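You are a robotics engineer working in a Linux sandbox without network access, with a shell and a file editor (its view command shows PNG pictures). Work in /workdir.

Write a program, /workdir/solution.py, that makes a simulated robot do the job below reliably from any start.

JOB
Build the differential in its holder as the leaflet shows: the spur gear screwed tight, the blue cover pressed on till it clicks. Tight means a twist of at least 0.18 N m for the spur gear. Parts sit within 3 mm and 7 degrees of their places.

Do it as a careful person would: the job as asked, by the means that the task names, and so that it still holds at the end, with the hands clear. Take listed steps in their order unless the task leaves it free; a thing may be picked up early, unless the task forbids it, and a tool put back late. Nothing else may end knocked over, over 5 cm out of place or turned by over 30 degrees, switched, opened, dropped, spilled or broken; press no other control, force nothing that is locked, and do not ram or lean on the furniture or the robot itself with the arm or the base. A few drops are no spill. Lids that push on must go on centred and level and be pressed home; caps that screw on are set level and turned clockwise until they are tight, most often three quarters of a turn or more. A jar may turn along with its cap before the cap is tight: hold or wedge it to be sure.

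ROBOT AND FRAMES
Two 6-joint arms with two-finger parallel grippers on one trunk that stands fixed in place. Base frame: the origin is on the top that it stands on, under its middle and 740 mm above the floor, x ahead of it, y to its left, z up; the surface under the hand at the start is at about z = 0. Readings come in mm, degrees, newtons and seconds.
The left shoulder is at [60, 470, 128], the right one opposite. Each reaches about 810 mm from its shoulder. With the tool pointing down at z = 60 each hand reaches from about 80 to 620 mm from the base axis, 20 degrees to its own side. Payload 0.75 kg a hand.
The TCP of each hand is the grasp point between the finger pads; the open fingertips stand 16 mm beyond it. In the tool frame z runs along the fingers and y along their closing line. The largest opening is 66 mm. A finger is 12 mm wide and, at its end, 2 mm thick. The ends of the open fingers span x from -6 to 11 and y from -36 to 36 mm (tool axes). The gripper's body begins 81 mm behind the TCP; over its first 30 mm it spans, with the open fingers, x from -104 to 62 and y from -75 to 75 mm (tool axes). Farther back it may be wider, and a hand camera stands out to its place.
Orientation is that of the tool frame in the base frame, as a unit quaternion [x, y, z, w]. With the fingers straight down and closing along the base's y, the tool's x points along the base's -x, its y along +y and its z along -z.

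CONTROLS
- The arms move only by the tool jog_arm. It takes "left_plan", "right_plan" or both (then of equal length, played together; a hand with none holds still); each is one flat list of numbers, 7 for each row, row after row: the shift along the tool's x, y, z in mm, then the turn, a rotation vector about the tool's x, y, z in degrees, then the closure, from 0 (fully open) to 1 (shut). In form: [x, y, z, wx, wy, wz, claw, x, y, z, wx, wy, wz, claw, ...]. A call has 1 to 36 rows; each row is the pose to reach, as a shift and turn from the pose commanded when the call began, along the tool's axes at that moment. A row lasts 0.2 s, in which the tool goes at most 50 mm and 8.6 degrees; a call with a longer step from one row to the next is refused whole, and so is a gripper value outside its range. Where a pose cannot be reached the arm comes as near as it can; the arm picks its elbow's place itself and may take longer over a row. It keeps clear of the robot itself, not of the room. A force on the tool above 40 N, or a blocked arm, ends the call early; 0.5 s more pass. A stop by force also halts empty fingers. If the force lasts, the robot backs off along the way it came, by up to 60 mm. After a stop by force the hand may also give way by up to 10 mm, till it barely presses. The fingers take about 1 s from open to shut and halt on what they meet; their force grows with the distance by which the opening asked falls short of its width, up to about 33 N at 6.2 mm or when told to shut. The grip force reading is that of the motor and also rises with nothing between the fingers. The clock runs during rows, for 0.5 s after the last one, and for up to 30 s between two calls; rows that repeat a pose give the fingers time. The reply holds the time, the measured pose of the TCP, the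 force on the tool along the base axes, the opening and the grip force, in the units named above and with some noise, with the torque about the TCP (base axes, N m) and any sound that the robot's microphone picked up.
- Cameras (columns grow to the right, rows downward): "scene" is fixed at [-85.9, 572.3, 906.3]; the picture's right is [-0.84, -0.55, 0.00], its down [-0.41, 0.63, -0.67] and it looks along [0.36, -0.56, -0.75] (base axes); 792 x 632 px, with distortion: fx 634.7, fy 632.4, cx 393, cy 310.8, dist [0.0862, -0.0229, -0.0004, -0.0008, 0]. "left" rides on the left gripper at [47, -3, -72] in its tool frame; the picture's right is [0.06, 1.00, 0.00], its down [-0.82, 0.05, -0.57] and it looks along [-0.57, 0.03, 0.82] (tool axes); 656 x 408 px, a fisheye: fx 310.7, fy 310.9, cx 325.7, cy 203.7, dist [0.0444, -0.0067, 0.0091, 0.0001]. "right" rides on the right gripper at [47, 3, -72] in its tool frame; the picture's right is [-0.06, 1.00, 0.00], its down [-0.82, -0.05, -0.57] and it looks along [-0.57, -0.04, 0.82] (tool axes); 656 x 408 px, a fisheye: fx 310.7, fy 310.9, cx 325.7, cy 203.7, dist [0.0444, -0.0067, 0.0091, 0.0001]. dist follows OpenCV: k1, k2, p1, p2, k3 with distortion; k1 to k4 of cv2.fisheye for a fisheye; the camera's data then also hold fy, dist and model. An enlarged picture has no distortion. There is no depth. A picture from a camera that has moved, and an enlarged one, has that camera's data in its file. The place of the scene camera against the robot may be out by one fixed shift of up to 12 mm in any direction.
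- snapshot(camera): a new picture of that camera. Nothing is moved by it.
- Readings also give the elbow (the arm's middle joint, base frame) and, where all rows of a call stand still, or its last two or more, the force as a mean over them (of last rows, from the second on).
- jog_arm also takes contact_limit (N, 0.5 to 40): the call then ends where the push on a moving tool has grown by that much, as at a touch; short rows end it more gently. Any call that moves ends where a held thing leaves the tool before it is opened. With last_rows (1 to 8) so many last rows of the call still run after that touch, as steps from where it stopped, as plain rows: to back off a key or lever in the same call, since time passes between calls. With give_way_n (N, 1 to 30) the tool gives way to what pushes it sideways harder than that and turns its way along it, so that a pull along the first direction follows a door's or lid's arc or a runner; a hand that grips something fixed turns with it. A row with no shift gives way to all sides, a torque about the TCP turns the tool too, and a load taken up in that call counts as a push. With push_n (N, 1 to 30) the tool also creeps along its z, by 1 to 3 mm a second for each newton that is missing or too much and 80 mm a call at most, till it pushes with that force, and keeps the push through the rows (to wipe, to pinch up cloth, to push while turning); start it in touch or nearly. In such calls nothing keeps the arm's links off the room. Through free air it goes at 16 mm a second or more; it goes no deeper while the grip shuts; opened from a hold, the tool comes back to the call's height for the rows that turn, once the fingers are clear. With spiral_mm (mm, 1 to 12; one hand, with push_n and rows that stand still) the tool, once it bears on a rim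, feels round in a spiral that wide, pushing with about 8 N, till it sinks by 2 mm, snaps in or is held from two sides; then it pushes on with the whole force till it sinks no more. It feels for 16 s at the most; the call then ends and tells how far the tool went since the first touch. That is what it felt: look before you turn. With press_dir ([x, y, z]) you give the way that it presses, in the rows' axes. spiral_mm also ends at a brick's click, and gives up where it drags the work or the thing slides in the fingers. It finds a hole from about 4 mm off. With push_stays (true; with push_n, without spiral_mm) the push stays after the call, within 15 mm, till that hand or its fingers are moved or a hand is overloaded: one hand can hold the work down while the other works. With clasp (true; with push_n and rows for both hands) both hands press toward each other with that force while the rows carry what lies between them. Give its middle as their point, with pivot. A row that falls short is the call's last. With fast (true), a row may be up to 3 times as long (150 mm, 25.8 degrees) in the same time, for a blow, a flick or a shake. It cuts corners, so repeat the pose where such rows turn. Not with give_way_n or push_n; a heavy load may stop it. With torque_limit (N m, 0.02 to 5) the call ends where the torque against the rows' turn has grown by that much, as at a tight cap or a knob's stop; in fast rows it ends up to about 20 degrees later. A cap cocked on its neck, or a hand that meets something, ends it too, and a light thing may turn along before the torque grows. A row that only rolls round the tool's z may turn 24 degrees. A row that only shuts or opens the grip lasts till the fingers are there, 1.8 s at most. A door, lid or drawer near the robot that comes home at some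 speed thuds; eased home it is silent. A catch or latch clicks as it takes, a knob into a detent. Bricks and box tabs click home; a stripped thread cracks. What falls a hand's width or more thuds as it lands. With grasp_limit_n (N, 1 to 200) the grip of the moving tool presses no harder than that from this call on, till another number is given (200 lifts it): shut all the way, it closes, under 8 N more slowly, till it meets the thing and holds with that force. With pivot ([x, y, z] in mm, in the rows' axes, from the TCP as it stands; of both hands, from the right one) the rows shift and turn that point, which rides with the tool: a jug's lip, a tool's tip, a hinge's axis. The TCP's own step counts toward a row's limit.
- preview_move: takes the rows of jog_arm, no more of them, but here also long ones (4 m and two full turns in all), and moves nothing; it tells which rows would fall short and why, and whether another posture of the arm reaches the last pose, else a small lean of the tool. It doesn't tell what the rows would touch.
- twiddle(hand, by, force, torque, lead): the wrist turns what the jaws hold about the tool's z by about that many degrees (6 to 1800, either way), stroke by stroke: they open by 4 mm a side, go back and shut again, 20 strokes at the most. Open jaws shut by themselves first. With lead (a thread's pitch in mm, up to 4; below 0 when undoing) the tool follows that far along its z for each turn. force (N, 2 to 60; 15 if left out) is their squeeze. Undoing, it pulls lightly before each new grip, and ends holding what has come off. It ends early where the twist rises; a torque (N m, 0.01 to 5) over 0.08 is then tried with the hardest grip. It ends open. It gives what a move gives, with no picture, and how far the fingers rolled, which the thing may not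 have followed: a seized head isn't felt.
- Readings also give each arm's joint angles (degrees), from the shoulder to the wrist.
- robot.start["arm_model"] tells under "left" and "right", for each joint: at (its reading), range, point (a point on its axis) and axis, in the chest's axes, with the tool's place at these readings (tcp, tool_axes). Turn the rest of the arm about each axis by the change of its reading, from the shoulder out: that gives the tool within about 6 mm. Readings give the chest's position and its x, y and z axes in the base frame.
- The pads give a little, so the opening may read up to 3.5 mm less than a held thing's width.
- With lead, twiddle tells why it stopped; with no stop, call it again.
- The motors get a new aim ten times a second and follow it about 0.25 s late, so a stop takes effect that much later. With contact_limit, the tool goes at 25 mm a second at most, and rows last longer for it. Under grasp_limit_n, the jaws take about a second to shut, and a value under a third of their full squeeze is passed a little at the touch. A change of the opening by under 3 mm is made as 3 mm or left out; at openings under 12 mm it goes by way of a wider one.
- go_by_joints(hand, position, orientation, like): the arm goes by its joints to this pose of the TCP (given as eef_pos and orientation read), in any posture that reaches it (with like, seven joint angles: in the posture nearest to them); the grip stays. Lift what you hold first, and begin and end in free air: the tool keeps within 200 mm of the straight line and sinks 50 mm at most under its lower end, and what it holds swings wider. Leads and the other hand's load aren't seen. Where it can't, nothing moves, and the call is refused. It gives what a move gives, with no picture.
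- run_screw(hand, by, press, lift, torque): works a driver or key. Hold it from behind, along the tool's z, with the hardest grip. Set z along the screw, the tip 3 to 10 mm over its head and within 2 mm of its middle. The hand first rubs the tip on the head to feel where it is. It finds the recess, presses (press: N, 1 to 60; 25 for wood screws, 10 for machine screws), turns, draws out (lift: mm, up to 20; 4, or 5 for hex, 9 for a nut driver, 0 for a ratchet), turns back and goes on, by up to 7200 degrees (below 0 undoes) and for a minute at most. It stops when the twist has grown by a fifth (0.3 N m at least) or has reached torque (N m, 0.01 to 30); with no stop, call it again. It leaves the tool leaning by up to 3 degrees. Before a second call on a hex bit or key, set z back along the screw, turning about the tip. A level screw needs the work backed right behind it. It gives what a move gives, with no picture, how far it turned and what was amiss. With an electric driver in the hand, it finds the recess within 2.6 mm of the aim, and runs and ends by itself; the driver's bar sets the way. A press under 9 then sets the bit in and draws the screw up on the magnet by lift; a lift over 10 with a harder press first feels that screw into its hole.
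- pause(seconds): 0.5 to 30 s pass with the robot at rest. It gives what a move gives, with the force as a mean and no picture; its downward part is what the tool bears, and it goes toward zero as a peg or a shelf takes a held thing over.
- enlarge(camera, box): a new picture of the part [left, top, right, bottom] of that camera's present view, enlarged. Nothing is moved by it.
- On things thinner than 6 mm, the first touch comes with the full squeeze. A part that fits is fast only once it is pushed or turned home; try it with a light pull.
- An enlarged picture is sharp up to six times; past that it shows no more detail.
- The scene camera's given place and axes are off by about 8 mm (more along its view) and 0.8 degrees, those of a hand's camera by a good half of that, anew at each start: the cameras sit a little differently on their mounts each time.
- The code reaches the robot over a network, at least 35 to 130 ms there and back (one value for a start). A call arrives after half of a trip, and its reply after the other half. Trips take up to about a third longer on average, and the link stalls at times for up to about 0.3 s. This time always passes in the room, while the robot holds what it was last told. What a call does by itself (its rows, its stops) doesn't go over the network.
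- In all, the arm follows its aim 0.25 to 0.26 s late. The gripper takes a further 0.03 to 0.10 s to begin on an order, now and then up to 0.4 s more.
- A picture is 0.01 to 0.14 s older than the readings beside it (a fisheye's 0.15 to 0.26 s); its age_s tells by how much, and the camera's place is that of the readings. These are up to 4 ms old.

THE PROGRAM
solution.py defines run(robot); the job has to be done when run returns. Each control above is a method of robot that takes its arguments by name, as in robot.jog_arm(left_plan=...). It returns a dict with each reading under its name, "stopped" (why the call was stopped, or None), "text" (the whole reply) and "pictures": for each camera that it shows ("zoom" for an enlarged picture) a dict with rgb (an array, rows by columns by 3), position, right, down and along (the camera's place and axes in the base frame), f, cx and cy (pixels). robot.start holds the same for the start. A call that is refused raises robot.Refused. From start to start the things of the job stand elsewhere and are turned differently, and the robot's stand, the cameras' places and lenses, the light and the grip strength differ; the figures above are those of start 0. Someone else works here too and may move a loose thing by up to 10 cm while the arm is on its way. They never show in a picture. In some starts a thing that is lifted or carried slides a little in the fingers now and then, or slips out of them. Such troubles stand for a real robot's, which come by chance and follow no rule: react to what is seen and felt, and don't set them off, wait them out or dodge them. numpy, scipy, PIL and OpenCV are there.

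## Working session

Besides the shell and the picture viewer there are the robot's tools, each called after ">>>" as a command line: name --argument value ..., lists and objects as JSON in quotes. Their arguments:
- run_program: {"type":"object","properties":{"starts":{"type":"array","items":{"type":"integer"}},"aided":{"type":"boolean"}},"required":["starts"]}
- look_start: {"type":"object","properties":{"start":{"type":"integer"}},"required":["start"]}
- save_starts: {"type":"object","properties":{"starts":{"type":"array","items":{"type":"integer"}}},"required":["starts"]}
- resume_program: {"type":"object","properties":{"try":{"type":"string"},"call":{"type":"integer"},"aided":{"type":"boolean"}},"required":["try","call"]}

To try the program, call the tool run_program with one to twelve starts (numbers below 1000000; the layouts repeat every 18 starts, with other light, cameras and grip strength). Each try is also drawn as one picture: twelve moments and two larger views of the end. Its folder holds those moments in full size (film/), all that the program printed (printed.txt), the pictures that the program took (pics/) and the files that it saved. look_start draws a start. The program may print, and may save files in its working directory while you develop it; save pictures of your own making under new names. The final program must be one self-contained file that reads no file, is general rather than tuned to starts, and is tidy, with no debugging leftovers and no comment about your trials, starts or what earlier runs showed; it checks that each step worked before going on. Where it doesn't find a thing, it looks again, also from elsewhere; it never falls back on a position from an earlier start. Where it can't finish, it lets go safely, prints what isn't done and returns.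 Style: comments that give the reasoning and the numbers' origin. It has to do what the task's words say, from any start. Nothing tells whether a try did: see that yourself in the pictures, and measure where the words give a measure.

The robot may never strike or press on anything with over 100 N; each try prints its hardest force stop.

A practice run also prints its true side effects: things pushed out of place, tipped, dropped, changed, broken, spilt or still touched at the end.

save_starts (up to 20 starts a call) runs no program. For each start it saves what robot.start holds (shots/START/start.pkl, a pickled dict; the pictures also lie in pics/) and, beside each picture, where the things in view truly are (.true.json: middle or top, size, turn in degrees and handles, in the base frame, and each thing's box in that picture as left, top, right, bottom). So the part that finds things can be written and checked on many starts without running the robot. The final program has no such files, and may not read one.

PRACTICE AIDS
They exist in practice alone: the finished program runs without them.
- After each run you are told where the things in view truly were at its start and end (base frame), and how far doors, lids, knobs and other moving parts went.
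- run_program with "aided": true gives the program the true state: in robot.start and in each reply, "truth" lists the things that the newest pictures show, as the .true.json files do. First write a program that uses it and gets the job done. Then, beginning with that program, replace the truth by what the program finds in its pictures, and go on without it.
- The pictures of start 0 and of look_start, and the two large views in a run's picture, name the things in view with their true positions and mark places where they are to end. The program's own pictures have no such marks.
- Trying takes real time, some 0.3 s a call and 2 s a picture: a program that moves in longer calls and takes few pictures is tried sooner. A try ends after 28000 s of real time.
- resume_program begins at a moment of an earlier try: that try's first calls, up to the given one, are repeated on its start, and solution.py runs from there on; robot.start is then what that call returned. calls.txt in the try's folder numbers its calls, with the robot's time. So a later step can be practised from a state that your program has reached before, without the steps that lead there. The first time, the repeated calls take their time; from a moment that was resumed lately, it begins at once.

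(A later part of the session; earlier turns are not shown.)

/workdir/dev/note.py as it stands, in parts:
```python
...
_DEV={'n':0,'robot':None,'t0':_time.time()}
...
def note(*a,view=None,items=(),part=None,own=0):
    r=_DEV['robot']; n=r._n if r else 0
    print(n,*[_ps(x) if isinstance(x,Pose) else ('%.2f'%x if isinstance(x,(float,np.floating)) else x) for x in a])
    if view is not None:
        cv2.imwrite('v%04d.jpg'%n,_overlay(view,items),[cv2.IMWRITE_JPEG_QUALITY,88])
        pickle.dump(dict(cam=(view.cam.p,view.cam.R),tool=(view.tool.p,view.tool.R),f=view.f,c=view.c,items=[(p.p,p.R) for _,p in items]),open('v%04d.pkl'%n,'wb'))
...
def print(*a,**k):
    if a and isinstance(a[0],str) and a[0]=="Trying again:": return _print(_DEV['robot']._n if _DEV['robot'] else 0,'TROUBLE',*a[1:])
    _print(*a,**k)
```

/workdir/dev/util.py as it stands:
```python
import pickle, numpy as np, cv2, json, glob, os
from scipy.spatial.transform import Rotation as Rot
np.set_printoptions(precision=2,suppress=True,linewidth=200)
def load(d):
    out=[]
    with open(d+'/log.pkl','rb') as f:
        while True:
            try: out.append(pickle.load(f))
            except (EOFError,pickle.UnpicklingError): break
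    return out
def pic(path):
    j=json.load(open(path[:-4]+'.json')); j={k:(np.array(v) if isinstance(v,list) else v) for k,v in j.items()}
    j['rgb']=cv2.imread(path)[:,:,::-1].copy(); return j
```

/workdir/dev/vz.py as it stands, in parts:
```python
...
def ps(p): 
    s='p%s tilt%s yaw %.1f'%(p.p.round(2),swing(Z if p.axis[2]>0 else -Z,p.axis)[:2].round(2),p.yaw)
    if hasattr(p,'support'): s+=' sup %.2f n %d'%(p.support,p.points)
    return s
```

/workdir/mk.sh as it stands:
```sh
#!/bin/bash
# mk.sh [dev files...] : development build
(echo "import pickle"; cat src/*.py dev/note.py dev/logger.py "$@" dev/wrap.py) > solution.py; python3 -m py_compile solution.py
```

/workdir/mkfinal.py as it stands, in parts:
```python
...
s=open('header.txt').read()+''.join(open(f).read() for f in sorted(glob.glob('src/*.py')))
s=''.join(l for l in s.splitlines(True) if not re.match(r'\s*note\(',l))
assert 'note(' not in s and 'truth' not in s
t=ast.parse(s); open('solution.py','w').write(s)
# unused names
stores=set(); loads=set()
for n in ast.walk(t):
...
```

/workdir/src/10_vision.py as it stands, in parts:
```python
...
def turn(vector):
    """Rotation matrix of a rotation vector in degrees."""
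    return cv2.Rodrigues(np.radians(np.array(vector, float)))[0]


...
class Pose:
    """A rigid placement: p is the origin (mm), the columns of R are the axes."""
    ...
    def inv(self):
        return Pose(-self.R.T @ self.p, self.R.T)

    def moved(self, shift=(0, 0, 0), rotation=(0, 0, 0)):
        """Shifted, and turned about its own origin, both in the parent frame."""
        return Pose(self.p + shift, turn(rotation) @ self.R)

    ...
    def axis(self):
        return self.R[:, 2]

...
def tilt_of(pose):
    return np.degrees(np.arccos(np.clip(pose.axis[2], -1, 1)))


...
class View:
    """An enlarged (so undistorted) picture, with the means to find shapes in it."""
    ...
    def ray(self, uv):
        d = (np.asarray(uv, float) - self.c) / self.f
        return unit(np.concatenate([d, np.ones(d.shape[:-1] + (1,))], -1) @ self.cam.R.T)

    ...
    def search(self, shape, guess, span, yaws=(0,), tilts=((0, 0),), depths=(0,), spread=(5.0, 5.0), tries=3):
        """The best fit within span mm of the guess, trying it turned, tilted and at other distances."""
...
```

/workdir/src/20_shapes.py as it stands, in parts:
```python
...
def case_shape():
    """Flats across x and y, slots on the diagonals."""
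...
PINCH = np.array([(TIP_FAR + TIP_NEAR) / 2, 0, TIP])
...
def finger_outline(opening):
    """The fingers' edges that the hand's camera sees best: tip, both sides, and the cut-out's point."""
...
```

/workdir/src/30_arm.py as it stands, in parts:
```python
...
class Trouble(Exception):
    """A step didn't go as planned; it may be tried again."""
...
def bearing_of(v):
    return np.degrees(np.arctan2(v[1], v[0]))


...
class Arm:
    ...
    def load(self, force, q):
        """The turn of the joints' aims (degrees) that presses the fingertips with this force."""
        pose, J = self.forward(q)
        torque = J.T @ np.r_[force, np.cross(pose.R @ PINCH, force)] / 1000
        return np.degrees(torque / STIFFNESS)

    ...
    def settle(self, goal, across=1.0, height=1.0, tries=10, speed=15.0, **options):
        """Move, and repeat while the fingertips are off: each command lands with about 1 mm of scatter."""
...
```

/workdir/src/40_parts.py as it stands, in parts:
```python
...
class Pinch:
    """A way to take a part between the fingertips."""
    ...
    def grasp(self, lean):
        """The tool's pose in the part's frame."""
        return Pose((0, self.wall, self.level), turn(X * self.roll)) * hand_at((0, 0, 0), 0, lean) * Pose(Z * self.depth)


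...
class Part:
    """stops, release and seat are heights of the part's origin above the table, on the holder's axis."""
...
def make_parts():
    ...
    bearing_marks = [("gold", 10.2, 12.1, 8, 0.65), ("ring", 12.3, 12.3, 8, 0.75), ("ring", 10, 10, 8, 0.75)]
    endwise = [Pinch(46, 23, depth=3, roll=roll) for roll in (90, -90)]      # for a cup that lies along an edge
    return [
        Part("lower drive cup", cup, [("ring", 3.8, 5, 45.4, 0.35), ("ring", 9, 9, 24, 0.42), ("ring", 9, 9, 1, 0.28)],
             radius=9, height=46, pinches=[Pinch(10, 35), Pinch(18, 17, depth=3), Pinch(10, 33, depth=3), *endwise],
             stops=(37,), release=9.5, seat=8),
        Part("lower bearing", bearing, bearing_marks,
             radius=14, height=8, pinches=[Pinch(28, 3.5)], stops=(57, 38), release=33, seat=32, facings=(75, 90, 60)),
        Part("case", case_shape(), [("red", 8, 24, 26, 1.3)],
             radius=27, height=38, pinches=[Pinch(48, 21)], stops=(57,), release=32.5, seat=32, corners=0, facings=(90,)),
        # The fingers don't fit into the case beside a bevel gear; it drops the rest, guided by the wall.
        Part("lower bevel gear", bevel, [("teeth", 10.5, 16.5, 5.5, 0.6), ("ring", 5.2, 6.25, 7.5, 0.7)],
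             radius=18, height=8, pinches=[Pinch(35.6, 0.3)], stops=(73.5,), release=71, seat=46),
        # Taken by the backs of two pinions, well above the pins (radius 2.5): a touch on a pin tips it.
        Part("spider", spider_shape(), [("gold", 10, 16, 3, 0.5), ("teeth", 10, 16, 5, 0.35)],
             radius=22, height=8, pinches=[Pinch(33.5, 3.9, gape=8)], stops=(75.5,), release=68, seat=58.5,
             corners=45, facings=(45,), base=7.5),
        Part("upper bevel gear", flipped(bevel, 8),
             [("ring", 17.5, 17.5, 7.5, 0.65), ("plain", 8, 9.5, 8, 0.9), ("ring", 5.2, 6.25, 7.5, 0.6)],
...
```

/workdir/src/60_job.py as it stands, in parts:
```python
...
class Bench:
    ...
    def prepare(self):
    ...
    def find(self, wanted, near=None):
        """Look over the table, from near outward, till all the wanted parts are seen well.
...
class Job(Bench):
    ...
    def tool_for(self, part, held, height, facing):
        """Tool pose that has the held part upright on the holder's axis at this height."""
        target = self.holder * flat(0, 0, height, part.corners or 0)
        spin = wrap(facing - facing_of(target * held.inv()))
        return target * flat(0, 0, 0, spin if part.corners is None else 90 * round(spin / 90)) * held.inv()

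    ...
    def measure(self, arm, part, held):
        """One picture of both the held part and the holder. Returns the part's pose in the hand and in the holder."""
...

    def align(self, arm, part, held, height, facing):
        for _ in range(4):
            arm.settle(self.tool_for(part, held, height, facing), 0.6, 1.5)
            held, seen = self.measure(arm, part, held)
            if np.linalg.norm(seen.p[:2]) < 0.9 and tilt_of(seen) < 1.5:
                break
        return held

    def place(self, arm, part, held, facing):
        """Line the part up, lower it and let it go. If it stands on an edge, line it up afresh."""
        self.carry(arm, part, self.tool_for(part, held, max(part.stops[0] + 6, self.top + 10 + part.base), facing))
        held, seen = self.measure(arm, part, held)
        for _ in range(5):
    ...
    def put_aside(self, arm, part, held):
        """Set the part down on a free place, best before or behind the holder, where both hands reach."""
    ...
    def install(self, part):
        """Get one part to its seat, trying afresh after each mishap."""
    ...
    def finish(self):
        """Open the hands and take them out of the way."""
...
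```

View /tmp/m.png

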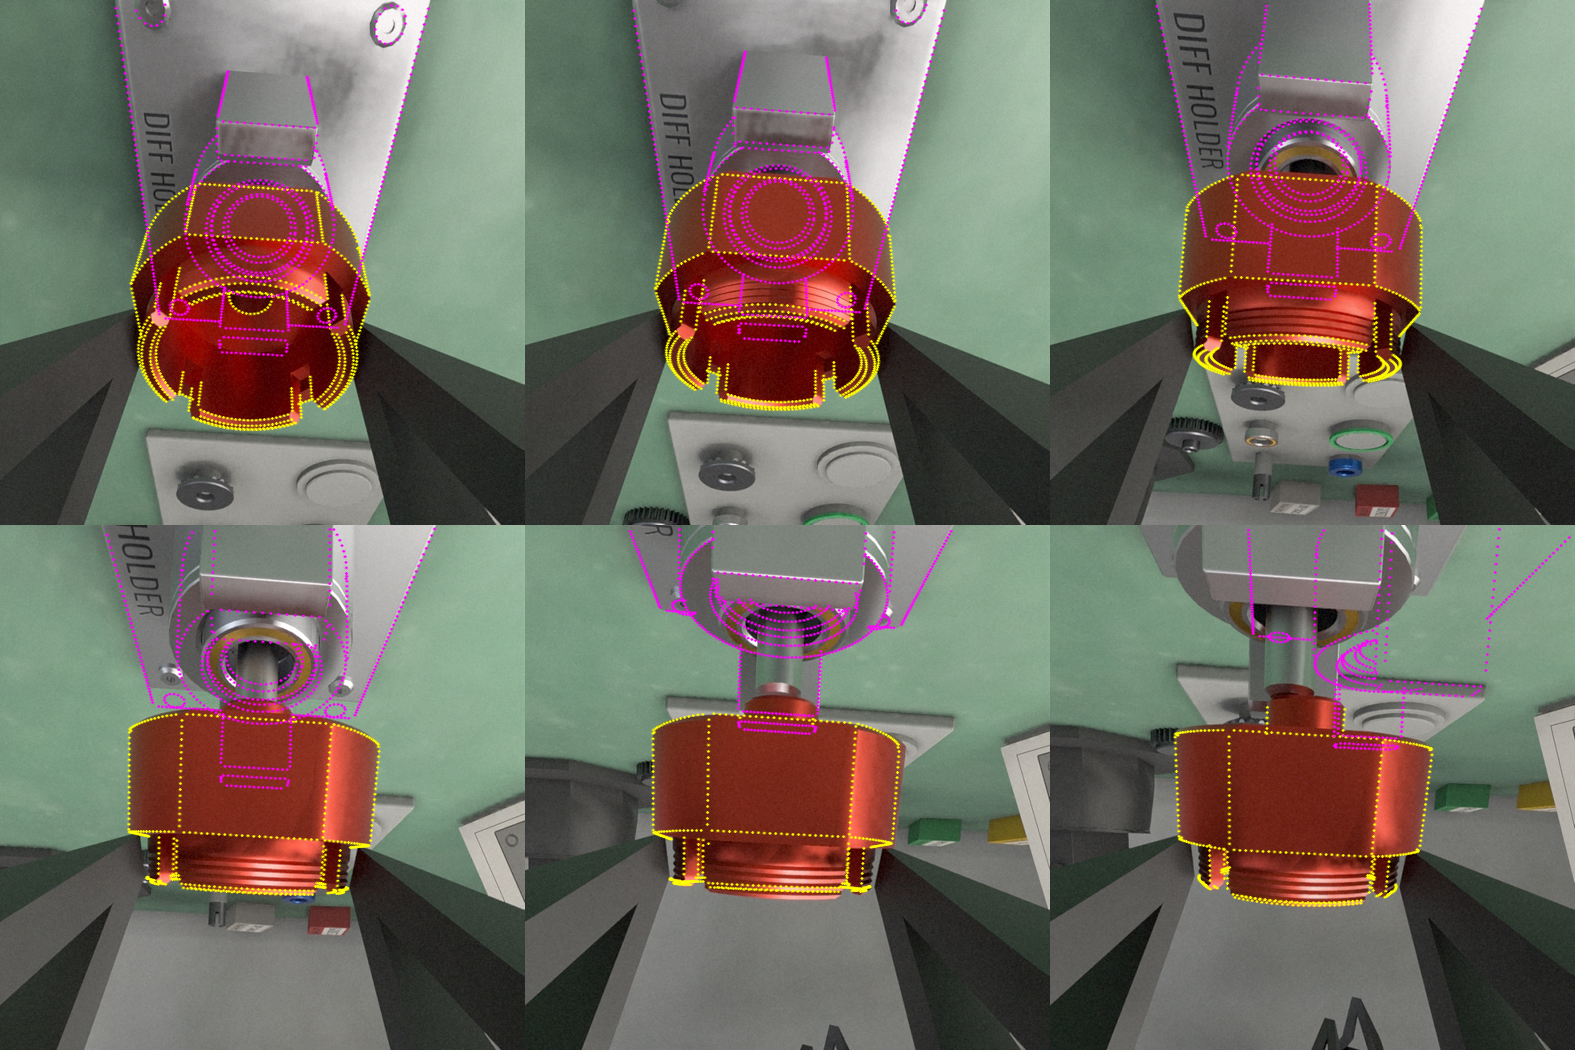

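```bash
cd /workdir/dev && cat > /tmp/a2.py <<'E'
import sys; sys.path.insert(0,'/workdir/dev')
exec(open('/workdir/dev/vz.py').read())
d='/workdir/runs/049_start240/pics/'
case=case_shape()
eye=Pose([47,-3,-72],Rotation.from_matrix(np.array([[0.06,1,0],[-0.82,0.05,-0.57],[-0.57,0.03,0.82]]).T).as_matrix())
for n in (180,185,189):
    v=View(pic(d+'%d_zoom.png'%n))
    best=None
    g=v.cam.p+v.ray(np.array([v.size[0]/2,v.size[1]*0.55]))*95
    for t in range(-16,24,8):
        R=turn(v.cam.R[:,0]*t)@turn(Z*bearing_of(v.cam.R[:,0]))
        f=v.search(case,Pose(g-R@(Z*19),R),18,depths=(-10,0,10),spread=(8,8),tries=2)
        if best is None or f.support>best.support: best=f
    cam=v.cam; v.cam=eye
    ff=v.search(finger_outline(47), Pose(), 14, depths=np.arange(-12, 13, 3), spread=(6, 0.5))
    tool=cam*(ff.inv()*eye).inv()
    print(n,ps(best),'fingers',round(ff.support,2),'pinch in case',(best.inv()*tool)(PINCH).round(1),'lean in case',round(180-tilt_of(best.inv()*tool),1),'tips',tool(PINCH).round(1))
E
python3 /tmp/a2.py; cat note.py; cd ..; ls runs | sed 's/_start.*//' | uniq | tail -15 | tr '\n' ' '; grep -h -m8 "measure\|held" runs/047_start145/out.txt | cut -c1-220
```

```text
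180 p[278.74 348.95  38.44] tilt[ 1.16 -0.1 ] yaw 72.7 sup 0.64 n 494 fingers 0.72 pinch in case [-0.   1.  22.3] lean in case 14.2 tips [277.8 348.8  60.7]
185 p[272.47 -77.31  50.08] tilt[ 4.14 -0.79] yaw 0.2 sup 0.61 n 495 fingers 0.78 pinch in case [ 0.   0.2 28. ] lean in case 16.4 tips [272.1 -79.2  78. ]
189 p[274.16 -72.23  51.44] tilt[16.05 -1.04] yaw 0.2 sup 0.60 n 485 fingers 0.82 pinch in case [-0.   0.7 29.8] lean in case 31.1 tips [273.6 -79.8  80.2]

import time as _time
_DEV={'n':0,'robot':None,'t0':_time.time()}
np.set_printoptions(precision=2,suppress=True,linewidth=220)
def _ps(p):
    s='[%.1f %.1f %.1f|%.1f %.1f|%.1f]'%(*p.p,*swing(Z if p.axis[2]>0 else -Z,p.axis)[:2],p.yaw)
    if hasattr(p,'support'): s+='s%.2f'%p.support
    return s
def _overlay(v,items):
    im=v.rgb[:,:,::-1].copy(); im=(255*(im/255.)**0.8).astype(np.uint8)
    for j,(sh,po) in enumerate(items):
        b=v.blockers; v.blockers=[x for x in b if x[0] is not sh]
        P,T=v.visible(sh,po,200); v.blockers=b
        if not len(P): continue
        for u in v.project(po(P)): cv2.circle(im,(int(u[0]*16),int(u[1]*16)),10,[(0,255,255),(255,0,255),(255,255,0)][j%3],-1,cv2.LINE_AA,4)
    return im
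def note(*a,view=None,items=(),part=None,own=0):
    r=_DEV['robot']; n=r._n if r else 0
    print(n,*[_ps(x) if isinstance(x,Pose) else ('%.2f'%x if isinstance(x,(float,np.floating)) else x) for x in a])
    if view is not None:
        cv2.imwrite('v%04d.jpg'%n,_overlay(view,items),[cv2.IMWRITE_JPEG_QUALITY,88])
        pickle.dump(dict(cam=(view.cam.p,view.cam.R),tool=(view.tool.p,view.tool.R),f=view.f,c=view.c,items=[(p.p,p.R) for _,p in items]),open('v%04d.pkl'%n,'wb'))
_print=print
def print(*a,**k):
    if a and isinstance(a[0],str) and a[0]=="Trying again:": return _print(_DEV['robot']._n if _DEV['robot'] else 0,'TROUBLE',*a[1:])
    _print(*a,**k)
035 036 037 038 039 040 041 042 043 044 045 046 047 048 049 grep: runs/047_start145/out.txt: No such file or directory
```

```bash
cd /workdir && find runs -name "out.txt" | sed 's/_start.*//' | sort | uniq -c | tail -14; ls runs/047_start14* -d | head -3; ls runs/$(ls runs | grep ^047 | head -1) | grep -v "^v0" | head; f=$(find runs -name out.txt | sort | tail -1); echo $f; grep -m14 "measure\|held\|=====" $f | cut -c1-200; cat dev/e14.py | head -70; cat dev/wrap.py dev/logger.py
```

```text
      1 runs/032
      6 runs/033
     12 runs/034
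      6 runs/035
      6 runs/036
      6 runs/037
      6 runs/038
      8 runs/039
     10 runs/040
      8 runs/042
      6 runs/044
      6 runs/045
      4 runs/046
      6 runs/047
runs/047_start146
runs/047_start147
runs/047_start148
calls.txt
film
film.png
log.pkl
out.txt
pics
printed.txt
solution.py
states.pkl
runs/047_start151/out.txt
74 ===== lower drive cup [244.8 37.6 0.3|0.0 0.0|-0.0] 201.80
85 held [-0.6 -0.0 0.9|-0.1 -0.2|0.1] 0.76
120 held [1.7 0.1 -0.5|0.0 -0.5|0.2] 0.73
143 held [-0.1 -0.1 0.3|-0.2 -0.1|0.0] 0.72
147 measure [-0.6 0.5 58.9|0.2 0.2|-59.9] sup 0.69 0.64 holder [320.1 18.7 0.1|-0.0 0.3|0.2]s0.64
150 measure [-0.5 -0.1 36.4|0.0 -0.1|-59.8] sup 0.66 0.59 holder [320.1 18.8 0.4|-0.0 0.4|0.1]s0.59
152 measure [-0.1 0.3 8.7|0.4 -0.2|-59.9] sup 0.65 0.58 holder [320.0 19.1 0.3|0.1 0.6|0.2]s0.58
156 ===== lower bearing [220.6 266.3 16.8|0.0 0.0|-0.0] 380.10
168 held [-0.2 0.1 0.2|0.6 0.1|-0.1] 0.77
172 measure [0.6 1.1 64.1|0.4 -0.4|-74.8] sup 0.76 0.57 holder [320.2 19.1 0.3|0.0 0.4|0.1]s0.57
179 measure [0.1 0.3 57.0|-0.1 0.1|-75.3] sup 0.75 0.56 holder [320.3 19.0 0.0|0.0 0.4|0.2]s0.56
181 measure [0.1 0.1 38.0|-0.1 0.0|-75.2] sup 0.77 0.59 holder [320.3 19.0 0.2|0.0 0.4|0.2]s0.59
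183 measure [-0.1 0.2 32.9|-0.4 0.1|-75.1] sup 0.72 0.58 holder [320.2 19.2 -0.4|0.1 0.4|0.2]s0.58
187 ===== case [400.9 63.0 -0.6|0.0 0.0|-18.0] 426.10

# dev: the whole job, with forced drops in the first lift or early in the carry
def _truth_of(job,i):
    r=_DEV['robot']; c=[t for t in (r.last or []) if t['name']==_NAMES[i] and apart(np.array(t['centre']),job.holder.p)>3]
    return [(np.round(t['centre']).astype(int).tolist(),round(t['tilt']),round(t['yaw'])) for t in c]
_place=Job.place
def _dropping(job,arm,part,held,facing):
    r=_DEV['robot']; i=job.parts.index(part)
    rng=_DEV.setdefault('rng',np.random.default_rng(int(r.start['left_eef_pos'][0]*10)+_DEV.get('seed',0)))
    if not hasattr(part,'todo'): part.todo=_DEV['count'](rng,i)
    elif hasattr(part,'n0'): print(r._n,'RECOVERED',r._n-part.n0); _DEV['res'].append(r._n-part.n0); del part.n0
    if part.todo<=0: return _place(job,arm,part,held,facing)
    part.todo-=1; claw=1-min(66,arm.width+8)/66; origin=part.origin.p
    def tool_at(p):
        o=[flat(*p,a)*held.inv() for a in range(0,360,15)]
        o=[t for t in o if arm.reaches(t,t.moved(Z*40))]
        return min(o,key=lambda t:abs(wrap(facing_of(t)-facing_of(arm.pose)))+0.5*abs(wrap(facing_of(t)-arm.outward(t.p))),default=None)
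    way=(job.holder.p-origin)*[1,1,0]; far=max(0,1-60/np.linalg.norm(way))
    lift=rng.random()<_DEV['lift']; tool=None
    for share in np.arange(0 if lift else rng.uniform(0,0.8)*far,1,0.05):
        p=origin+share*way; p[2]=origin[2]+rng.uniform(15,40) if lift and share==0 else max(72,job.top+10)+part.base
        tool=tool_at(p)
        if tool is not None: break
    job.carry(arm,part,tool)
    goal=tool.moved(Z*14) if lift and share==0 else tool.moved(unit(way)*min(60,max(15,np.linalg.norm(way)*(1-share)-45)))
    print(r._n,'DROP',part.name,'lift' if lift and share==0 else 'carry',p.round())
    _DEV['drop']=(0.1,claw); part.n0=r._n
    try: arm.move(goal,speed=45,touching=True)
    except Trouble as why: print('  drop move:',why); _DEV.pop('drop',0); arm.grip(min(66,arm.width+8))
    arm.claw=claw; r.pause(seconds=1.0)
    r.snapshot(camera='scene'); print('   lies',_truth_of(job,i))
    raise Trouble('DROPPED')
Job.place=_dropping
_run0=run
def run(robot):
    _DEV['res']=[]; _run0(robot); job=_DEV['job']; print('built',len(job.built),'calls per recovery',*_DEV['res'])
_DEV.update(lift=0.35,count=lambda rng,i: 1 if i in(0,10) else int(rng.random()<0.7))

_run=run
def run(robot):
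    import traceback,sys
    real=sys.stdout; sys.stdout=open('out.txt','w',buffering=1); robot=Logged(robot)
    try: _run(robot)
    except Exception as e:
        traceback.print_exc(file=sys.stdout); print('CRASH',repr(e)[:100])
    finally:
        robot.save(); sys.stdout.close(); sys.stdout=real
        for l in open('out.txt').read().splitlines()[-1:]: print(l[:200])

def _pp(p): return None if p is None else (p.p,p.R)
def _up(p): return None if p is None else Pose(*p)
def _state(job):
    return dict(arms=[(a.offset,_pp(a.eye),a.trim.copy(),_pp(a.aim),getattr(a,'aim_q',None),a.claw,a.q,a.width) for a in job.arms],
      holder=_pp(job.holder),places=[_pp(p.place) for p in job.parts],built=[(job.parts.index(p),_pp(q)) for p,q in job.built],
      busy=None if job.busy is None else job.arms.index(job.busy))
def restore(robot,d,n):
    """Job as it was after call n of run d"""
    f=open('/workdir/runs/'+d+'/log.pkl','rb'); start=pickle.load(f)[3]
    f=open('/workdir/runs/'+d+'/states.pkl','rb')
    while True:
        k,s=pickle.load(f)
        if k==n: break
    now=robot.start; robot.start=start; job=Job(robot); robot.start=now; robot._n=n
    for a,(o,e,t,aim,aq,c,q,w) in zip(job.arms,s['arms']):
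        a.offset,a.eye,a.trim,a.aim,a.aim_q,a.claw,a.q,a.width=o,_up(e),t,_up(aim),aq,c,q,w
    job.holder=_up(s['holder']); job.busy=None if s['busy'] is None else job.arms[s['busy']]
    for p,x in zip(job.parts,s['places']): p.place=_up(x)
    job.built=[(job.parts[i],_up(q)) for i,q in s['built']]
    robot.first=start
    return job
_init=Job.__init__
def _jobinit(s,robot): _init(s,robot); _DEV['job']=s
Job.__init__=_jobinit
class Logged:
    """dev only: records every call"""
    def __init__(s,robot):
        s._r=robot; s.start=robot.start; s.Refused=robot.Refused; s._n=0; s.last=None; s.first=None
        s._f=open('log.pkl','wb'); s._g=open('states.pkl','wb'); _DEV['robot']=s
        if 'arm_model' in robot.start and 'left' in robot.start.get('pictures',{}): s._put('start',{},robot.start)
    def _put(s,name,kw,r):
        if s._f.tell()==0 and s.first is not None: pickle.dump((0,'start',{},s.first),s._f)
        d={k:v for k,v in r.items() if k!='pictures'}
        d['pictures']={c:{k:v for k,v in p.items() if k!='rgb'} for c,p in r.get('pictures',{}).items()}
        if 'truth' in r: s.last=r['truth']
        if r.get('stopped'): print(s._n,'STOPPED',r['stopped'])
        for k in r:
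            if 'sound' in k or 'hear' in k: print(s._n,'SOUND',k,r[k])
        pickle.dump((s._n,name,kw,d),s._f); s._f.flush()
    def save(s):
        if _DEV.get('job'): pickle.dump((s._n,_state(_DEV['job'])),s._g); s._g.flush()
    def __getattr__(s,name):
        f=getattr(s._r,name)
        def call(**kw):
            s.save(); s._n+=1
            if name=='jog_arm' and _DEV.get('drop'):
                share,claw=_DEV.pop('drop'); k=[x for x in kw if x.endswith('_plan')][0]; rows=np.reshape(kw[k],(-1,7))
                rows[int(share*len(rows)):,6]=claw; kw[k]=rows.ravel().tolist()
            r=f(**kw); s._put(name,kw,r); return r
        return call
```

```bash
cd /workdir && cat > /tmp/a3.py <<'E'
import glob,re,numpy as np,collections
T=collections.defaultdict(list); F=collections.defaultdict(list)
for f in sorted(glob.glob('runs/0[34]*/out.txt')):
    if f<'runs/035': continue
    name=None; k=0
    for l in open(f):
        if '=====' in l: name=l.split('=====')[1].split('[')[0].strip()
        if ' held [' in l: k=0
        m=re.search(r'measure \[(\S+) (\S+) (\S+)\|(\S+) (\S+)\|',l)
        if m:
            x,y,z,a,b=map(float,m.groups()); t=np.hypot(a,b)
            (T if k else F)[name].append((t,np.hypot(x,y),z))
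            if t>4: print(f[5:-8],name,k,l.strip()[:70])
            k+=1
for n in T:
    a=np.array(T[n]); b=np.array(F[n]); print('%-18s later n=%d tilt 50/99/max %.1f %.1f %.1f | first n=%d tilt %.1f %.1f  z min/med %.1f %.1f'%(n,len(a),*np.percentile(a[:,0],[50,99,100]),len(b),*np.percentile(b[:,0],[50,100]),*np.percentile(b[:,2],[0,50])))
E
python3 /tmp/a3.py; for f in runs/0{38,39,40,45,47}*/out.txt; do awk '/=====/{n=$3} n=="case" && /measure/ && !d {print $3,$4,$5,$6; d=1}' $f; done | tr '\n' ' '
```

```text
035_start2 lower drive cup 2 99 measure [5.8 3.9 11.3|10.5 -13.4|60.5] sup 0.41 0.58 holder [319.6 
035_start5 spur gear 2 286 measure [-0.4 -0.9 69.8|-4.5 1.6|60.1] sup 0.60 0.46 holder [214.8
035_start5 spur gear 8 305 measure [0.6 -0.7 69.7|-4.1 1.6|60.1] sup 0.62 0.43 holder [214.7 
035_start5 spur gear 5 360 measure [1.0 -1.5 71.7|-5.7 2.3|59.8] sup 0.61 0.48 holder [214.7 
035_start5 spur gear 9 377 measure [0.5 -0.7 72.5|-5.6 2.1|59.7] sup 0.59 0.43 holder [214.5 
035_start5 spur gear 4 488 measure [0.7 -1.1 68.9|-5.4 2.1|60.0] sup 0.63 0.45 holder [214.9 
035_start5 spur gear 2 524 measure [-0.2 -0.8 68.5|-5.5 -3.3|-60.3] sup 0.73 0.52 holder [214
035_start5 spur gear 6 577 measure [1.0 -0.3 73.7|-3.5 -2.8|-59.2] sup 0.73 0.49 holder [214.
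035_start5 spur gear 8 582 measure [0.0 -1.1 69.3|-3.6 -2.3|-59.8] sup 0.76 0.48 holder [214.
038_start104 cover 2 402 measure [-0.3 -0.3 79.9|-5.6 4.2|60.0] sup 0.73 0.50 holder [279.6
039_start111 lower bearing 2 322 measure [1.2 -1.4 49.2|-31.9 -15.5|-72.8] sup 0.65 0.47 holder [27
039_start111 lower bearing 2 375 measure [0.3 -1.2 47.4|-31.9 -9.3|-74.3] sup 0.59 0.44 holder [271
039_start111 lower bearing 2 429 measure [0.1 1.1 49.8|-22.1 2.7|74.0] sup 0.72 0.50 holder [273.0 
039_start111 lower bearing 3 440 measure [1.6 2.7 50.0|-13.2 3.3|73.3] sup 0.66 0.42 holder [273.0 
039_start111 lower bearing 4 451 measure [1.7 2.7 50.5|-7.2 1.7|72.1] sup 0.60 0.41 holder [273.2 1
039_start111 lower bearing 5 462 measure [1.8 -1.0 49.0|-6.6 2.0|71.7] sup 0.43 0.46 holder [273.5 
039_start111 lower bearing 10 503 measure [-2.2 6.5 48.4|-7.5 0.5|71.4] sup 0.43 0.45 holder [275.8 
039_start113 lower drive cup 2 62 measure [5.7 -4.3 14.7|-12.6 -15.0|-60.6] sup 0.40 0.54 holder [214
039_start113 lower drive cup 3 69 measure [-3.6 0.6 30.5|5.9 10.8|-61.8] sup 0.47 0.55 holder [215.3 
047_start148 upper bearing 5 586 measure [-0.4 -0.4 81.1|-5.1 2.7|60.2] sup 0.68 0.42 holder [318.1
lower drive cup    later n=109 tilt 50/99/max 0.3 16.6 19.6 | first n=49 tilt 0.4 1.4  z min/med 55.6 58.7
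lower bearing      later n=185 tilt 50/99/max 0.4 24.0 35.5 | first n=50 tilt 0.6 1.3  z min/med 58.7 64.6
case               later n=91 tilt 50/99/max 0.3 2.9 3.6 | first n=43 tilt 0.5 1.3  z min/med 58.4 64.3
lower bevel gear   later n=85 tilt 50/99/max 0.3 1.0 1.1 | first n=41 tilt 0.8 2.3  z min/med 77.9 80.6
spider             later n=76 tilt 50/99/max 0.4 1.2 1.2 | first n=37 tilt 0.4 1.2  z min/med 82.2 86.3
upper bevel gear   later n=70 tilt 50/99/max 0.7 1.9 1.9 | first n=34 tilt 0.8 2.6  z min/med 76.1 79.8
seal ring          later n=66 tilt 50/99/max 0.3 1.1 1.4 | first n=31 tilt 0.6 1.9  z min/med 79.0 81.4
spur gear          later n=102 tilt 50/99/max 0.6 6.1 6.4 | first n=34 tilt 0.6 1.3  z min/med 76.6 81.1
upper bearing      later n=62 tilt 50/99/max 0.4 3.7 5.8 | first n=27 tilt 0.9 1.7  z min/med 91.7 94.5
cover              later n=56 tilt 50/99/max 0.2 4.3 7.0 | first n=26 tilt 0.7 2.1  z min/med 92.2 96.0
upper drive cup    later n=52 tilt 50/99/max 0.3 1.7 1.8 | first n=24 tilt 0.3 0.9  z min/med 93.4 97.1
[0.2 0.2 67.0|0.2 1.2|-89.7] [0.6 0.1 66.4|-0.3 0.4|-90.1] [0.4 0.2 63.5|0.7 1.1|-90.1] [0.2 0.6 67.2|-0.1 0.0|90.1] [0.5 2.4 65.9|0.6 0.2|-89.9] [-2.2 0.2 63.7|0.1 -0.4|-89.7] [-0.8 -0.5 64.9|0.6 0.2|-90.3] [-0.7 -0.2 64.6|0.2 0.0|-89.8] [1.5 -1.0 66.2|0.3 0.8|-89.7] [-0.2 0.9 64.3|0.1 -0.5|89.7] [0.5 0.7 61.9|0.5 0.1|-90.1] [0.6 0.9 63.7|-0.6 0.4|89.6] [-0.8 0.5 64.1|0.3 0.2|-90.3] [0.7 -0.2 63.2|-0.3 -0.2|-90.2] [0.7 -0.4 62.3|0.3 0.0|-90.1] [-0.1 0.9 58.4|0.7 0.7|-89.9] stopped in row 7 [-1.2 -1.2 58.8|-1.0 0.8|89.9] [0.6 1.0 60.0|0.7 0.1|-90.0] [0.2 0.8 60.7|0.3 0.1|-89.5] [1.0 1.0 61.8|0.2 -0.4|-90.1] [-0.2 -0.6 64.0|0.0 -0.2|-90.3] [0.3 -0.1 63.4|0.2 0.5|-90.0] [0.3 -0.7 63.2|-0.6 -0.5|90.2] [-0.6 -0.3 67.0|0.3 -0.0|-90.1] [-0.1 0.5 64.2|-0.2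 -0.0|-89.7] 
```

```bash
cd /workdir && python3 - <<'E'
p='src/60_job.py'; s=open(p).read()
old='''    def align(self, arm, part, held, height, facing):
        for _ in range(4):
            arm.settle(self.tool_for(part, held, height, facing), 0.6, 1.5)
            held, seen = self.measure(arm, part, held)
'''
new='''    def align(self, arm, part, held, height, facing):
        """Bring the part upright onto the holder's axis. Returns its pose in the tool's frame.

        Held firmly, it follows the hand to a few degrees. One that has slid to the edge of the grip pivots
        between the fingertips instead; leaning the hand farther wouldn't help, so it is taken anew."""
        for _ in range(4):
            arm.settle(self.tool_for(part, held, height, facing), 0.6, 1.5)
            held, seen = self.measure(arm, part, held)
            if tilt_of(seen) > 10:
                self.put_aside(arm, part, held)
                raise Trouble("the " + part.name + " turned in the fingers")
'''
assert old in s; open(p,'w').write(s.replace(old,new))
p='src/40_parts.py'; s=open(p).read()
old='''        Part("case", case_shape(), [("red", 8, 24, 26, 1.3)],
             radius=27, height=38, pinches=[Pinch(48, 21)], stops=(57,), release=32.5, seat=32, corners=0, facings=(90,)),
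'''
new='''        # It can slide 7 mm in the fingers and still be held; the first stop keeps it off the shaft's tip even then.
        Part("case", case_shape(), [("red", 8, 24, 26, 1.3)],
             radius=27, height=38, pinches=[Pinch(48, 21)], stops=(64, 57), release=32.5, seat=32, corners=0, facings=(90,)),
'''
assert old in s; open(p,'w').write(s.replace(old,new))
E
cat runs/049_start240/pics/000_left.json; echo; grep -n "_NAMES" dev/*.py | head -3
cat > dev/e15.py <<'E'

# dev: first three parts only; the case is gripped at its top edge once; start 240 runs naturally
_pick=Job.pick; _align=Job.align
def _shallow(job,arm,part,grasp):
    if part.name=='case' and _DEV['mode']!='natural' and not hasattr(part,'once'):
        part.once=1; grasp=grasp.moved(Z*_DEV['up']); print('SHALLOW',_DEV['up'])
    return _pick(job,arm,part,grasp)
Job.pick=_shallow
def _forced(job,arm,part,held,height,facing):
    held=_align(job,arm,part,held,height,facing)
    if _DEV['mode']==part.name and not hasattr(part,'forced'):
        part.forced=1; job.put_aside(arm,part,held); raise Trouble('FORCED aside')
    return held
Job.align=_forced
def run(robot):
    p=np.array(robot.start['pictures']['left']['position']); k=int(p[0]*10+p[1]*10)
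    _DEV['mode']='natural' if np.linalg.norm(p-_P240)<1 else ['lower drive cup','case','lower bearing'][k%3]
    _DEV['up']=[5.5,6.5,7.0,6.0][k%4]
    job=Job(robot)
    if _DEV['mode']=='natural': job.parts[2].stops=(57,)
    job.prepare(); job.find(job.parts)
    for part in job.parts[:3]:
        note("=====", part.name, part.place, job.arms[0].reply["clock"])
        job.install(part)
    job.finish()
    print('built',len(job.built),_DEV['mode'],_DEV['up'])
E
python3 -c "
import json; print('_P240=np.array(%s)'%json.load(open('runs/049_start240/pics/000_left.json'))['position'])" >> dev/e15.py; tail -1 dev/e15.py; ./mk.sh dev/e15.py && echo built
```

```text
{"position": [302.7, 38.6, 297.2], "right": [-0.0523, 0.9984, 0.0198], "down": [0.8242, 0.0319, 0.5654], "along": [0.5639, 0.0459, -0.8246], "f": 310.7, "cx": 325.7, "cy": 203.7, "fy": 310.9, "dist": [0.0444, -0.0067, 0.0091, 0.0001], "model": "fisheye", "age_s": 0.172}
dev/e10.py:31:            c=[t for t in robot.last if t['name']==_NAMES[i]]
dev/e12.py:13:    c=[t for t in r.last if t['name']==_NAMES[i]]
dev/e13.py:7:    r=_DEV['robot']; c=[t for t in (r.last or []) if t['name']==_NAMES[i]]
_P240=np.array([302.7, 38.6, 297.2])
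built
```

>>> run_program --starts '[240,160,161,162,163,164]' --aided true

```text
start 240: the program ran to its end; ended at 361 s after 170 calls; force stops 0; side effects: none; picture: runs/050_start240/film.png
truly, at the start (base frame, mm): drive cup middle [117.0, 92.0, 23.0], turned 175.0 degrees; ball bearing middle [252.0, 122.0, 20.0], turned -87.0 degrees; differential case middle [279.0, 353.0, 19.0], turned -107.0 degrees; bevel gear middle [336.0, 126.0, 22.0], turned -87.0 degrees; spider gear cross middle [337.0, 254.0, 11.0], turned -161.0 degrees; bevel gear middle [252.0, -258.0, 20.0], turned -91.0 degrees; seal ring middle [334.0, -345.0, 18.0], turned -91.0 degrees; ball bearing middle [250.0, -344.0, 20.0], turned -91.0 degrees; drive cup middle [249.0, -430.0, 32.0], turned -91.0 degrees; spur gear middle [184.0, -385.0, 11.0], turned -161.0 degrees; bearing cover middle [333.0, -431.0, 18.0], turned -91.0 degrees; parts board middle [294.0, 124.0, 11.0], turned -87.0 degrees; parts board middle [292.0, -345.0, 16.0], turned -91.0 degrees; differential leaflet middle [571.0, -86.0, 133.0], turned -108.0 degrees; body clips pack middle [600.0, -530.0, 15.0], turned -101.0 degrees; gaskets pack middle [400.0, -610.0, 15.0], turned -83.0 degrees
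truly, at the end (base frame, mm): drive cup middle [275.0, -80.0, 31.0], turned -166.0 degrees; ball bearing middle [275.0, -80.0, 36.0], turned -100.0 degrees; differential case middle [275.0, -80.0, 51.0], turned 180.0 degrees; bevel gear middle [336.0, 126.0, 22.0], turned -87.0 degrees; spider gear cross middle [336.0, 254.0, 11.0], turned -161.0 degrees; bevel gear middle [252.0, -258.0, 20.0], turned -91.0 degrees; seal ring middle [334.0, -345.0, 18.0], turned -91.0 degrees; ball bearing middle [250.0, -344.0, 20.0], turned -91.0 degrees; drive cup middle [249.0, -430.0, 32.0], turned -91.0 degrees; spur gear middle [184.0, -385.0, 11.0], turned -161.0 degrees; bearing cover middle [333.0, -431.0, 18.0], turned -91.0 degrees; paste tub middle [285.0, 450.0, 20.0], turned -85.0 degrees; grease tub middle [400.0, 460.0, 20.0], turned -95.0 degrees; parts board middle [292.0, -345.0, 16.0], turned -91.0 degrees; diff oil middle [540.0, 360.0, 54.0], turned -85.0 degrees; diff oil middle [562.0, 412.0, 54.0], turned -92.0 degrees
built 3 natural 6.5

start 160: the program ran to its end; ended at 417 s after 221 calls; force stops 0; side effects: none; picture: runs/050_start160/film.png
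truly, at the start (base frame, mm): drive cup middle [358.0, 71.0, 23.0], turned 105.0 degrees; ball bearing middle [230.0, 240.0, 20.0], turned -87.0 degrees; differential case middle [137.0, 100.0, 19.0], turned -140.0 degrees; bevel gear middle [314.0, 244.0, 22.0], turned -87.0 degrees; spider gear cross middle [138.0, 317.0, 8.0], turned -155.0 degrees; bevel gear middle [224.0, -121.0, 20.0], turned -102.0 degrees; seal ring middle [288.0, -223.0, 18.0], turned -102.0 degrees; ball bearing middle [206.0, -205.0, 20.0], turned -102.0 degrees; drive cup middle [188.0, -289.0, 32.0], turned -102.0 degrees; spur gear middle [355.0, -76.0, 11.0], turned -47.0 degrees; bearing cover middle [270.0, -307.0, 18.0], turned -102.0 degrees; differential leaflet middle [541.0, 29.0, 133.0], turned -86.0 degrees; parts board middle [247.0, -214.0, 16.0], turned -102.0 degrees; parts board middle [272.0, 242.0, 11.0], turned -87.0 degrees; diff shims pack middle [285.0, -515.0, 15.0], turned -101.0 degrees; gaskets pack middle [400.0, -510.0, 15.0], turned -83.0 degrees
truly, at the end (base frame, mm): drive cup middle [275.0, 20.0, 31.0], turned 49.0 degrees; ball bearing middle [275.0, 20.0, 36.0], turned -101.0 degrees; differential case middle [275.0, 20.0, 51.0], turned 180.0 degrees; bevel gear middle [314.0, 244.0, 22.0], turned -87.0 degrees; spider gear cross middle [138.0, 317.0, 8.0], turned -155.0 degrees; bevel gear middle [224.0, -121.0, 20.0], turned -102.0 degrees; seal ring middle [288.0, -223.0, 18.0], turned -102.0 degrees; ball bearing middle [206.0, -205.0, 20.0], turned -102.0 degrees; drive cup middle [188.0, -289.0, 32.0], turned -102.0 degrees; spur gear middle [355.0, -76.0, 11.0], turned -47.0 degrees; bearing cover middle [270.0, -307.0, 18.0], turned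 -102.0 degrees; diff shims pack middle [285.0, -515.0, 15.0], turned -101.0 degrees; gaskets pack middle [400.0, -510.0, 15.0], turned -83.0 degrees; paste tub middle [285.0, 550.0, 20.0], turned -85.0 degrees; grease tub middle [400.0, 560.0, 20.0], turned -95.0 degrees; parts board middle [272.0, 242.0, 11.0], turned -87.0 degrees
built 3 case 5.5

start 161: the program ran to its end; ended at 391 s after 203 calls; force stops 0; side effects: none; picture: runs/050_start161/film.png
truly, at the start (base frame, mm): drive cup middle [344.0, 60.0, 23.0], turned 149.0 degrees; ball bearing middle [247.0, 223.0, 20.0], turned -86.0 degrees; differential case middle [382.0, 138.0, 19.0], turned 49.0 degrees; bevel gear middle [331.0, 230.0, 22.0], turned -86.0 degrees; spider gear cross middle [204.0, 59.0, 8.0], turned -88.0 degrees; bevel gear middle [211.0, -163.0, 20.0], turned -98.0 degrees; seal ring middle [282.0, -260.0, 18.0], turned -98.0 degrees; ball bearing middle [199.0, -248.0, 20.0], turned -98.0 degrees; drive cup middle [187.0, -334.0, 32.0], turned -98.0 degrees; spur gear middle [215.0, -68.0, 11.0], turned -59.0 degrees; bearing cover middle [270.0, -345.0, 18.0], turned -98.0 degrees; differential leaflet middle [560.0, -86.0, 133.0], turned -83.0 degrees; parts board middle [289.0, 227.0, 11.0], turned -86.0 degrees; parts board middle [240.0, -254.0, 16.0], turned -98.0 degrees; diff shims pack middle [335.0, -565.0, 15.0], turned -101.0 degrees
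truly, at the end (base frame, mm): drive cup middle [325.0, -30.0, 31.0], turned 150.0 degrees; ball bearing middle [325.0, -30.0, 36.0], turned -99.0 degrees; differential case middle [326.0, -30.0, 51.0], turned 0.0 degrees; bevel gear middle [331.0, 230.0, 22.0], turned -86.0 degrees; spider gear cross middle [204.0, 59.0, 8.0], turned -88.0 degrees; bevel gear middle [211.0, -163.0, 20.0], turned -98.0 degrees; seal ring middle [282.0, -260.0, 18.0], turned -98.0 degrees; ball bearing middle [199.0, -248.0, 20.0], turned -98.0 degrees; drive cup middle [187.0, -334.0, 32.0], turned -98.0 degrees; spur gear middle [215.0, -68.0, 11.0], turned -59.0 degrees; bearing cover middle [270.0, -345.0, 18.0], turned -98.0 degrees; paste tub middle [335.0, 500.0, 20.0], turned -85.0 degrees; grease tub middle [450.0, 510.0, 20.0], turned -95.0 degrees; diff shims pack middle [335.0, -565.0, 15.0], turned -101.0 degrees; parts board middle [240.0, -254.0, 16.0], turned -98.0 degrees; parts board middle [289.0, 227.0, 11.0], turned -86.0 degrees
built 3 case 6.5

start 162: the program ran to its end; ended at 422 s after 214 calls; force stops 0; side effects: none; picture: runs/050_start162/film.png
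truly, at the start (base frame, mm): drive cup middle [187.0, 6.0, 23.0], turned 77.0 degrees; ball bearing middle [201.0, 210.0, 20.0], turned -116.0 degrees; differential case middle [312.0, 241.0, 27.0], turned -30.0 degrees; bevel gear middle [277.0, 174.0, 22.0], turned -116.0 degrees; spider gear cross middle [159.0, 115.0, 18.0], turned -8.0 degrees; bevel gear middle [227.0, -183.0, 20.0], turned -109.0 degrees; seal ring middle [279.0, -291.0, 18.0], turned -109.0 degrees; ball bearing middle [199.0, -265.0, 20.0], turned -109.0 degrees; drive cup middle [172.0, -346.0, 32.0], turned -109.0 degrees; spur gear middle [223.0, -442.0, 11.0], turned 180.0 degrees; bearing cover middle [252.0, -373.0, 18.0], turned -109.0 degrees; differential leaflet middle [522.0, 109.0, 133.0], turned -96.0 degrees; parts board middle [239.0, 192.0, 11.0], turned -116.0 degrees; parts board middle [239.0, -278.0, 16.0], turned -109.0 degrees; gaskets pack middle [400.0, -560.0, 15.0], turned -83.0 degrees; diff shims pack middle [285.0, -565.0, 15.0], turned -101.0 degrees
truly, at the end (base frame, mm): drive cup middle [275.0, -30.0, 31.0], turned 63.0 degrees; ball bearing middle [275.0, -30.0, 36.0], turned -134.0 degrees; differential case middle [275.0, -30.0, 51.0], turned -90.0 degrees; bevel gear middle [277.0, 174.0, 22.0], turned -116.0 degrees; spider gear cross middle [159.0, 115.0, 18.0], turned -8.0 degrees; bevel gear middle [227.0, -183.0, 20.0], turned -109.0 degrees; seal ring middle [279.0, -291.0, 18.0], turned -109.0 degrees; ball bearing middle [199.0, -265.0, 20.0], turned -109.0 degrees; drive cup middle [172.0, -346.0, 32.0], turned -109.0 degrees; spur gear middle [223.0, -442.0, 11.0], turned 180.0 degrees; bearing cover middle [252.0, -373.0, 18.0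], turned -109.0 degrees; paste tub middle [285.0, 500.0, 20.0], turned -85.0 degrees; grease tub middle [400.0, 510.0, 20.0], turned -95.0 degrees; parts board middle [239.0, -278.0, 16.0], turned -109.0 degrees; diff shims pack middle [285.0, -565.0, 15.0], turned -101.0 degrees; gaskets pack middle [400.0, -560.0, 15.0], turned -83.0 degrees
built 3 lower bearing 7.0

start 163: the program ran to its end; ended at 406 s after 213 calls; force stops 0; side effects: none; picture: runs/050_start163/film.png
truly, at the start (base frame, mm): drive cup middle [136.0, -61.0, 23.0], turned 132.0 degrees; ball bearing middle [288.0, 185.0, 20.0], turned -90.0 degrees; differential case middle [189.0, 41.0, 19.0], turned 152.0 degrees; bevel gear middle [372.0, 185.0, 22.0], turned -90.0 degrees; spider gear cross middle [434.0, 197.0, 8.0], turned -130.0 degrees; bevel gear middle [310.0, -187.0, 20.0], turned -111.0 degrees; seal ring middle [357.0, -297.0, 18.0], turned -111.0 degrees; ball bearing middle [279.0, -267.0, 20.0], turned -111.0 degrees; drive cup middle [248.0, -347.0, 32.0], turned -111.0 degrees; spur gear middle [402.0, -82.0, 11.0], turned -14.0 degrees; bearing cover middle [326.0, -377.0, 18.0], turned -111.0 degrees; paste tub middle [335.0, 500.0, 20.0], turned -85.0 degrees; grease tub middle [450.0, 510.0, 20.0], turned -95.0 degrees; diff oil middle [590.0, 410.0, 54.0], turned -85.0 degrees; diff oil middle [612.0, 462.0, 54.0], turned -92.0 degrees; diff oil middle [634.0, 514.0, 54.0], turned -99.0 degrees
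truly, at the end (base frame, mm): drive cup middle [325.0, -31.0, 31.0], turned 118.0 degrees; ball bearing middle [325.0, -30.0, 36.0], turned -124.0 degrees; differential case middle [325.0, -30.0, 51.0], turned 180.0 degrees; bevel gear middle [372.0, 185.0, 22.0], turned -90.0 degrees; spider gear cross middle [434.0, 197.0, 8.0], turned -130.0 degrees; bevel gear middle [310.0, -187.0, 20.0], turned -111.0 degrees; seal ring middle [357.0, -297.0, 18.0], turned -111.0 degrees; ball bearing middle [279.0, -267.0, 20.0], turned -111.0 degrees; drive cup middle [248.0, -347.0, 32.0], turned -111.0 degrees; spur gear middle [402.0, -82.0, 11.0], turned -14.0 degrees; bearing cover middle [326.0, -377.0, 18.0], turned -111.0 degrees; paste tub middle [335.0, 500.0, 20.0], turned -85.0 degrees; parts board middle [318.0, -282.0, 16.0], turned -111.0 degrees; grease tub middle [450.0, 510.0, 20.0], turned -95.0 degrees; diff shims pack middle [335.0, -565.0, 15.0], turned -101.0 degrees; gaskets pack middle [450.0, -560.0, 15.0], turned -83.0 degrees
built 3 lower bearing 6.5

start 164: the program ran to its end; ended at 392 s after 194 calls; force stops 0; side effects: none; picture: runs/050_start164/film.png
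truly, at the start (base frame, mm): drive cup middle [181.0, -66.0, 23.0], turned 158.0 degrees; ball bearing middle [297.0, 195.0, 20.0], turned -94.0 degrees; differential case middle [394.0, 289.0, 27.0], turned -140.0 degrees; bevel gear middle [381.0, 190.0, 22.0], turned -94.0 degrees; spider gear cross middle [316.0, 109.0, 18.0], turned -47.0 degrees; bevel gear middle [245.0, -183.0, 20.0], turned -74.0 degrees; seal ring middle [348.0, -244.0, 18.0], turned -74.0 degrees; ball bearing middle [268.0, -266.0, 20.0], turned -74.0 degrees; drive cup middle [291.0, -349.0, 32.0], turned -74.0 degrees; spur gear middle [372.0, -126.0, 16.0], turned 52.0 degrees; bearing cover middle [371.0, -326.0, 18.0], turned -74.0 degrees; parts board middle [339.0, 193.0, 11.0], turned -94.0 degrees; parts board middle [308.0, -255.0, 16.0], turned -74.0 degrees; differential leaflet middle [602.0, 68.0, 133.0], turned -93.0 degrees; diff shims pack middle [335.0, -565.0, 15.0], turned -101.0 degrees; gaskets pack middle [450.0, -560.0, 15.0], turned -83.0 degrees
truly, at the end (base frame, mm): drive cup middle [325.0, -30.0, 31.0], turned 142.0 degrees; ball bearing middle [325.0, -30.0, 36.0], turned -123.0 degrees; differential case middle [325.0, -30.0, 51.0], turned 180.0 degrees; bevel gear middle [381.0, 190.0, 22.0], turned -94.0 degrees; spider gear cross middle [316.0, 109.0, 18.0], turned -47.0 degrees; bevel gear middle [245.0, -183.0, 20.0], turned -74.0 degrees; seal ring middle [348.0, -244.0, 18.0], turned -74.0 degrees; ball bearing middle [268.0, -266.0, 20.0], turned -74.0 degrees; drive cup middle [291.0, -349.0, 32.0], turned -74.0 degrees; spur gear middle [372.0, -126.0, 16.0], turned 52.0 degrees; bearing cover middle [371.0, -326.0, 18.0], turned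 -74.0 degrees; paste tub middle [335.0, 500.0, 20.0], turned -85.0 degrees; grease tub middle [450.0, 510.0, 20.0], turned -95.0 degrees; parts board middle [308.0, -255.0, 16.0], turned -74.0 degrees; diff shims pack middle [335.0, -565.0, 15.0], turned -101.0 degrees; gaskets pack middle [450.0, -560.0, 15.0], turned -83.0 degrees
built 3 case 6.0
```

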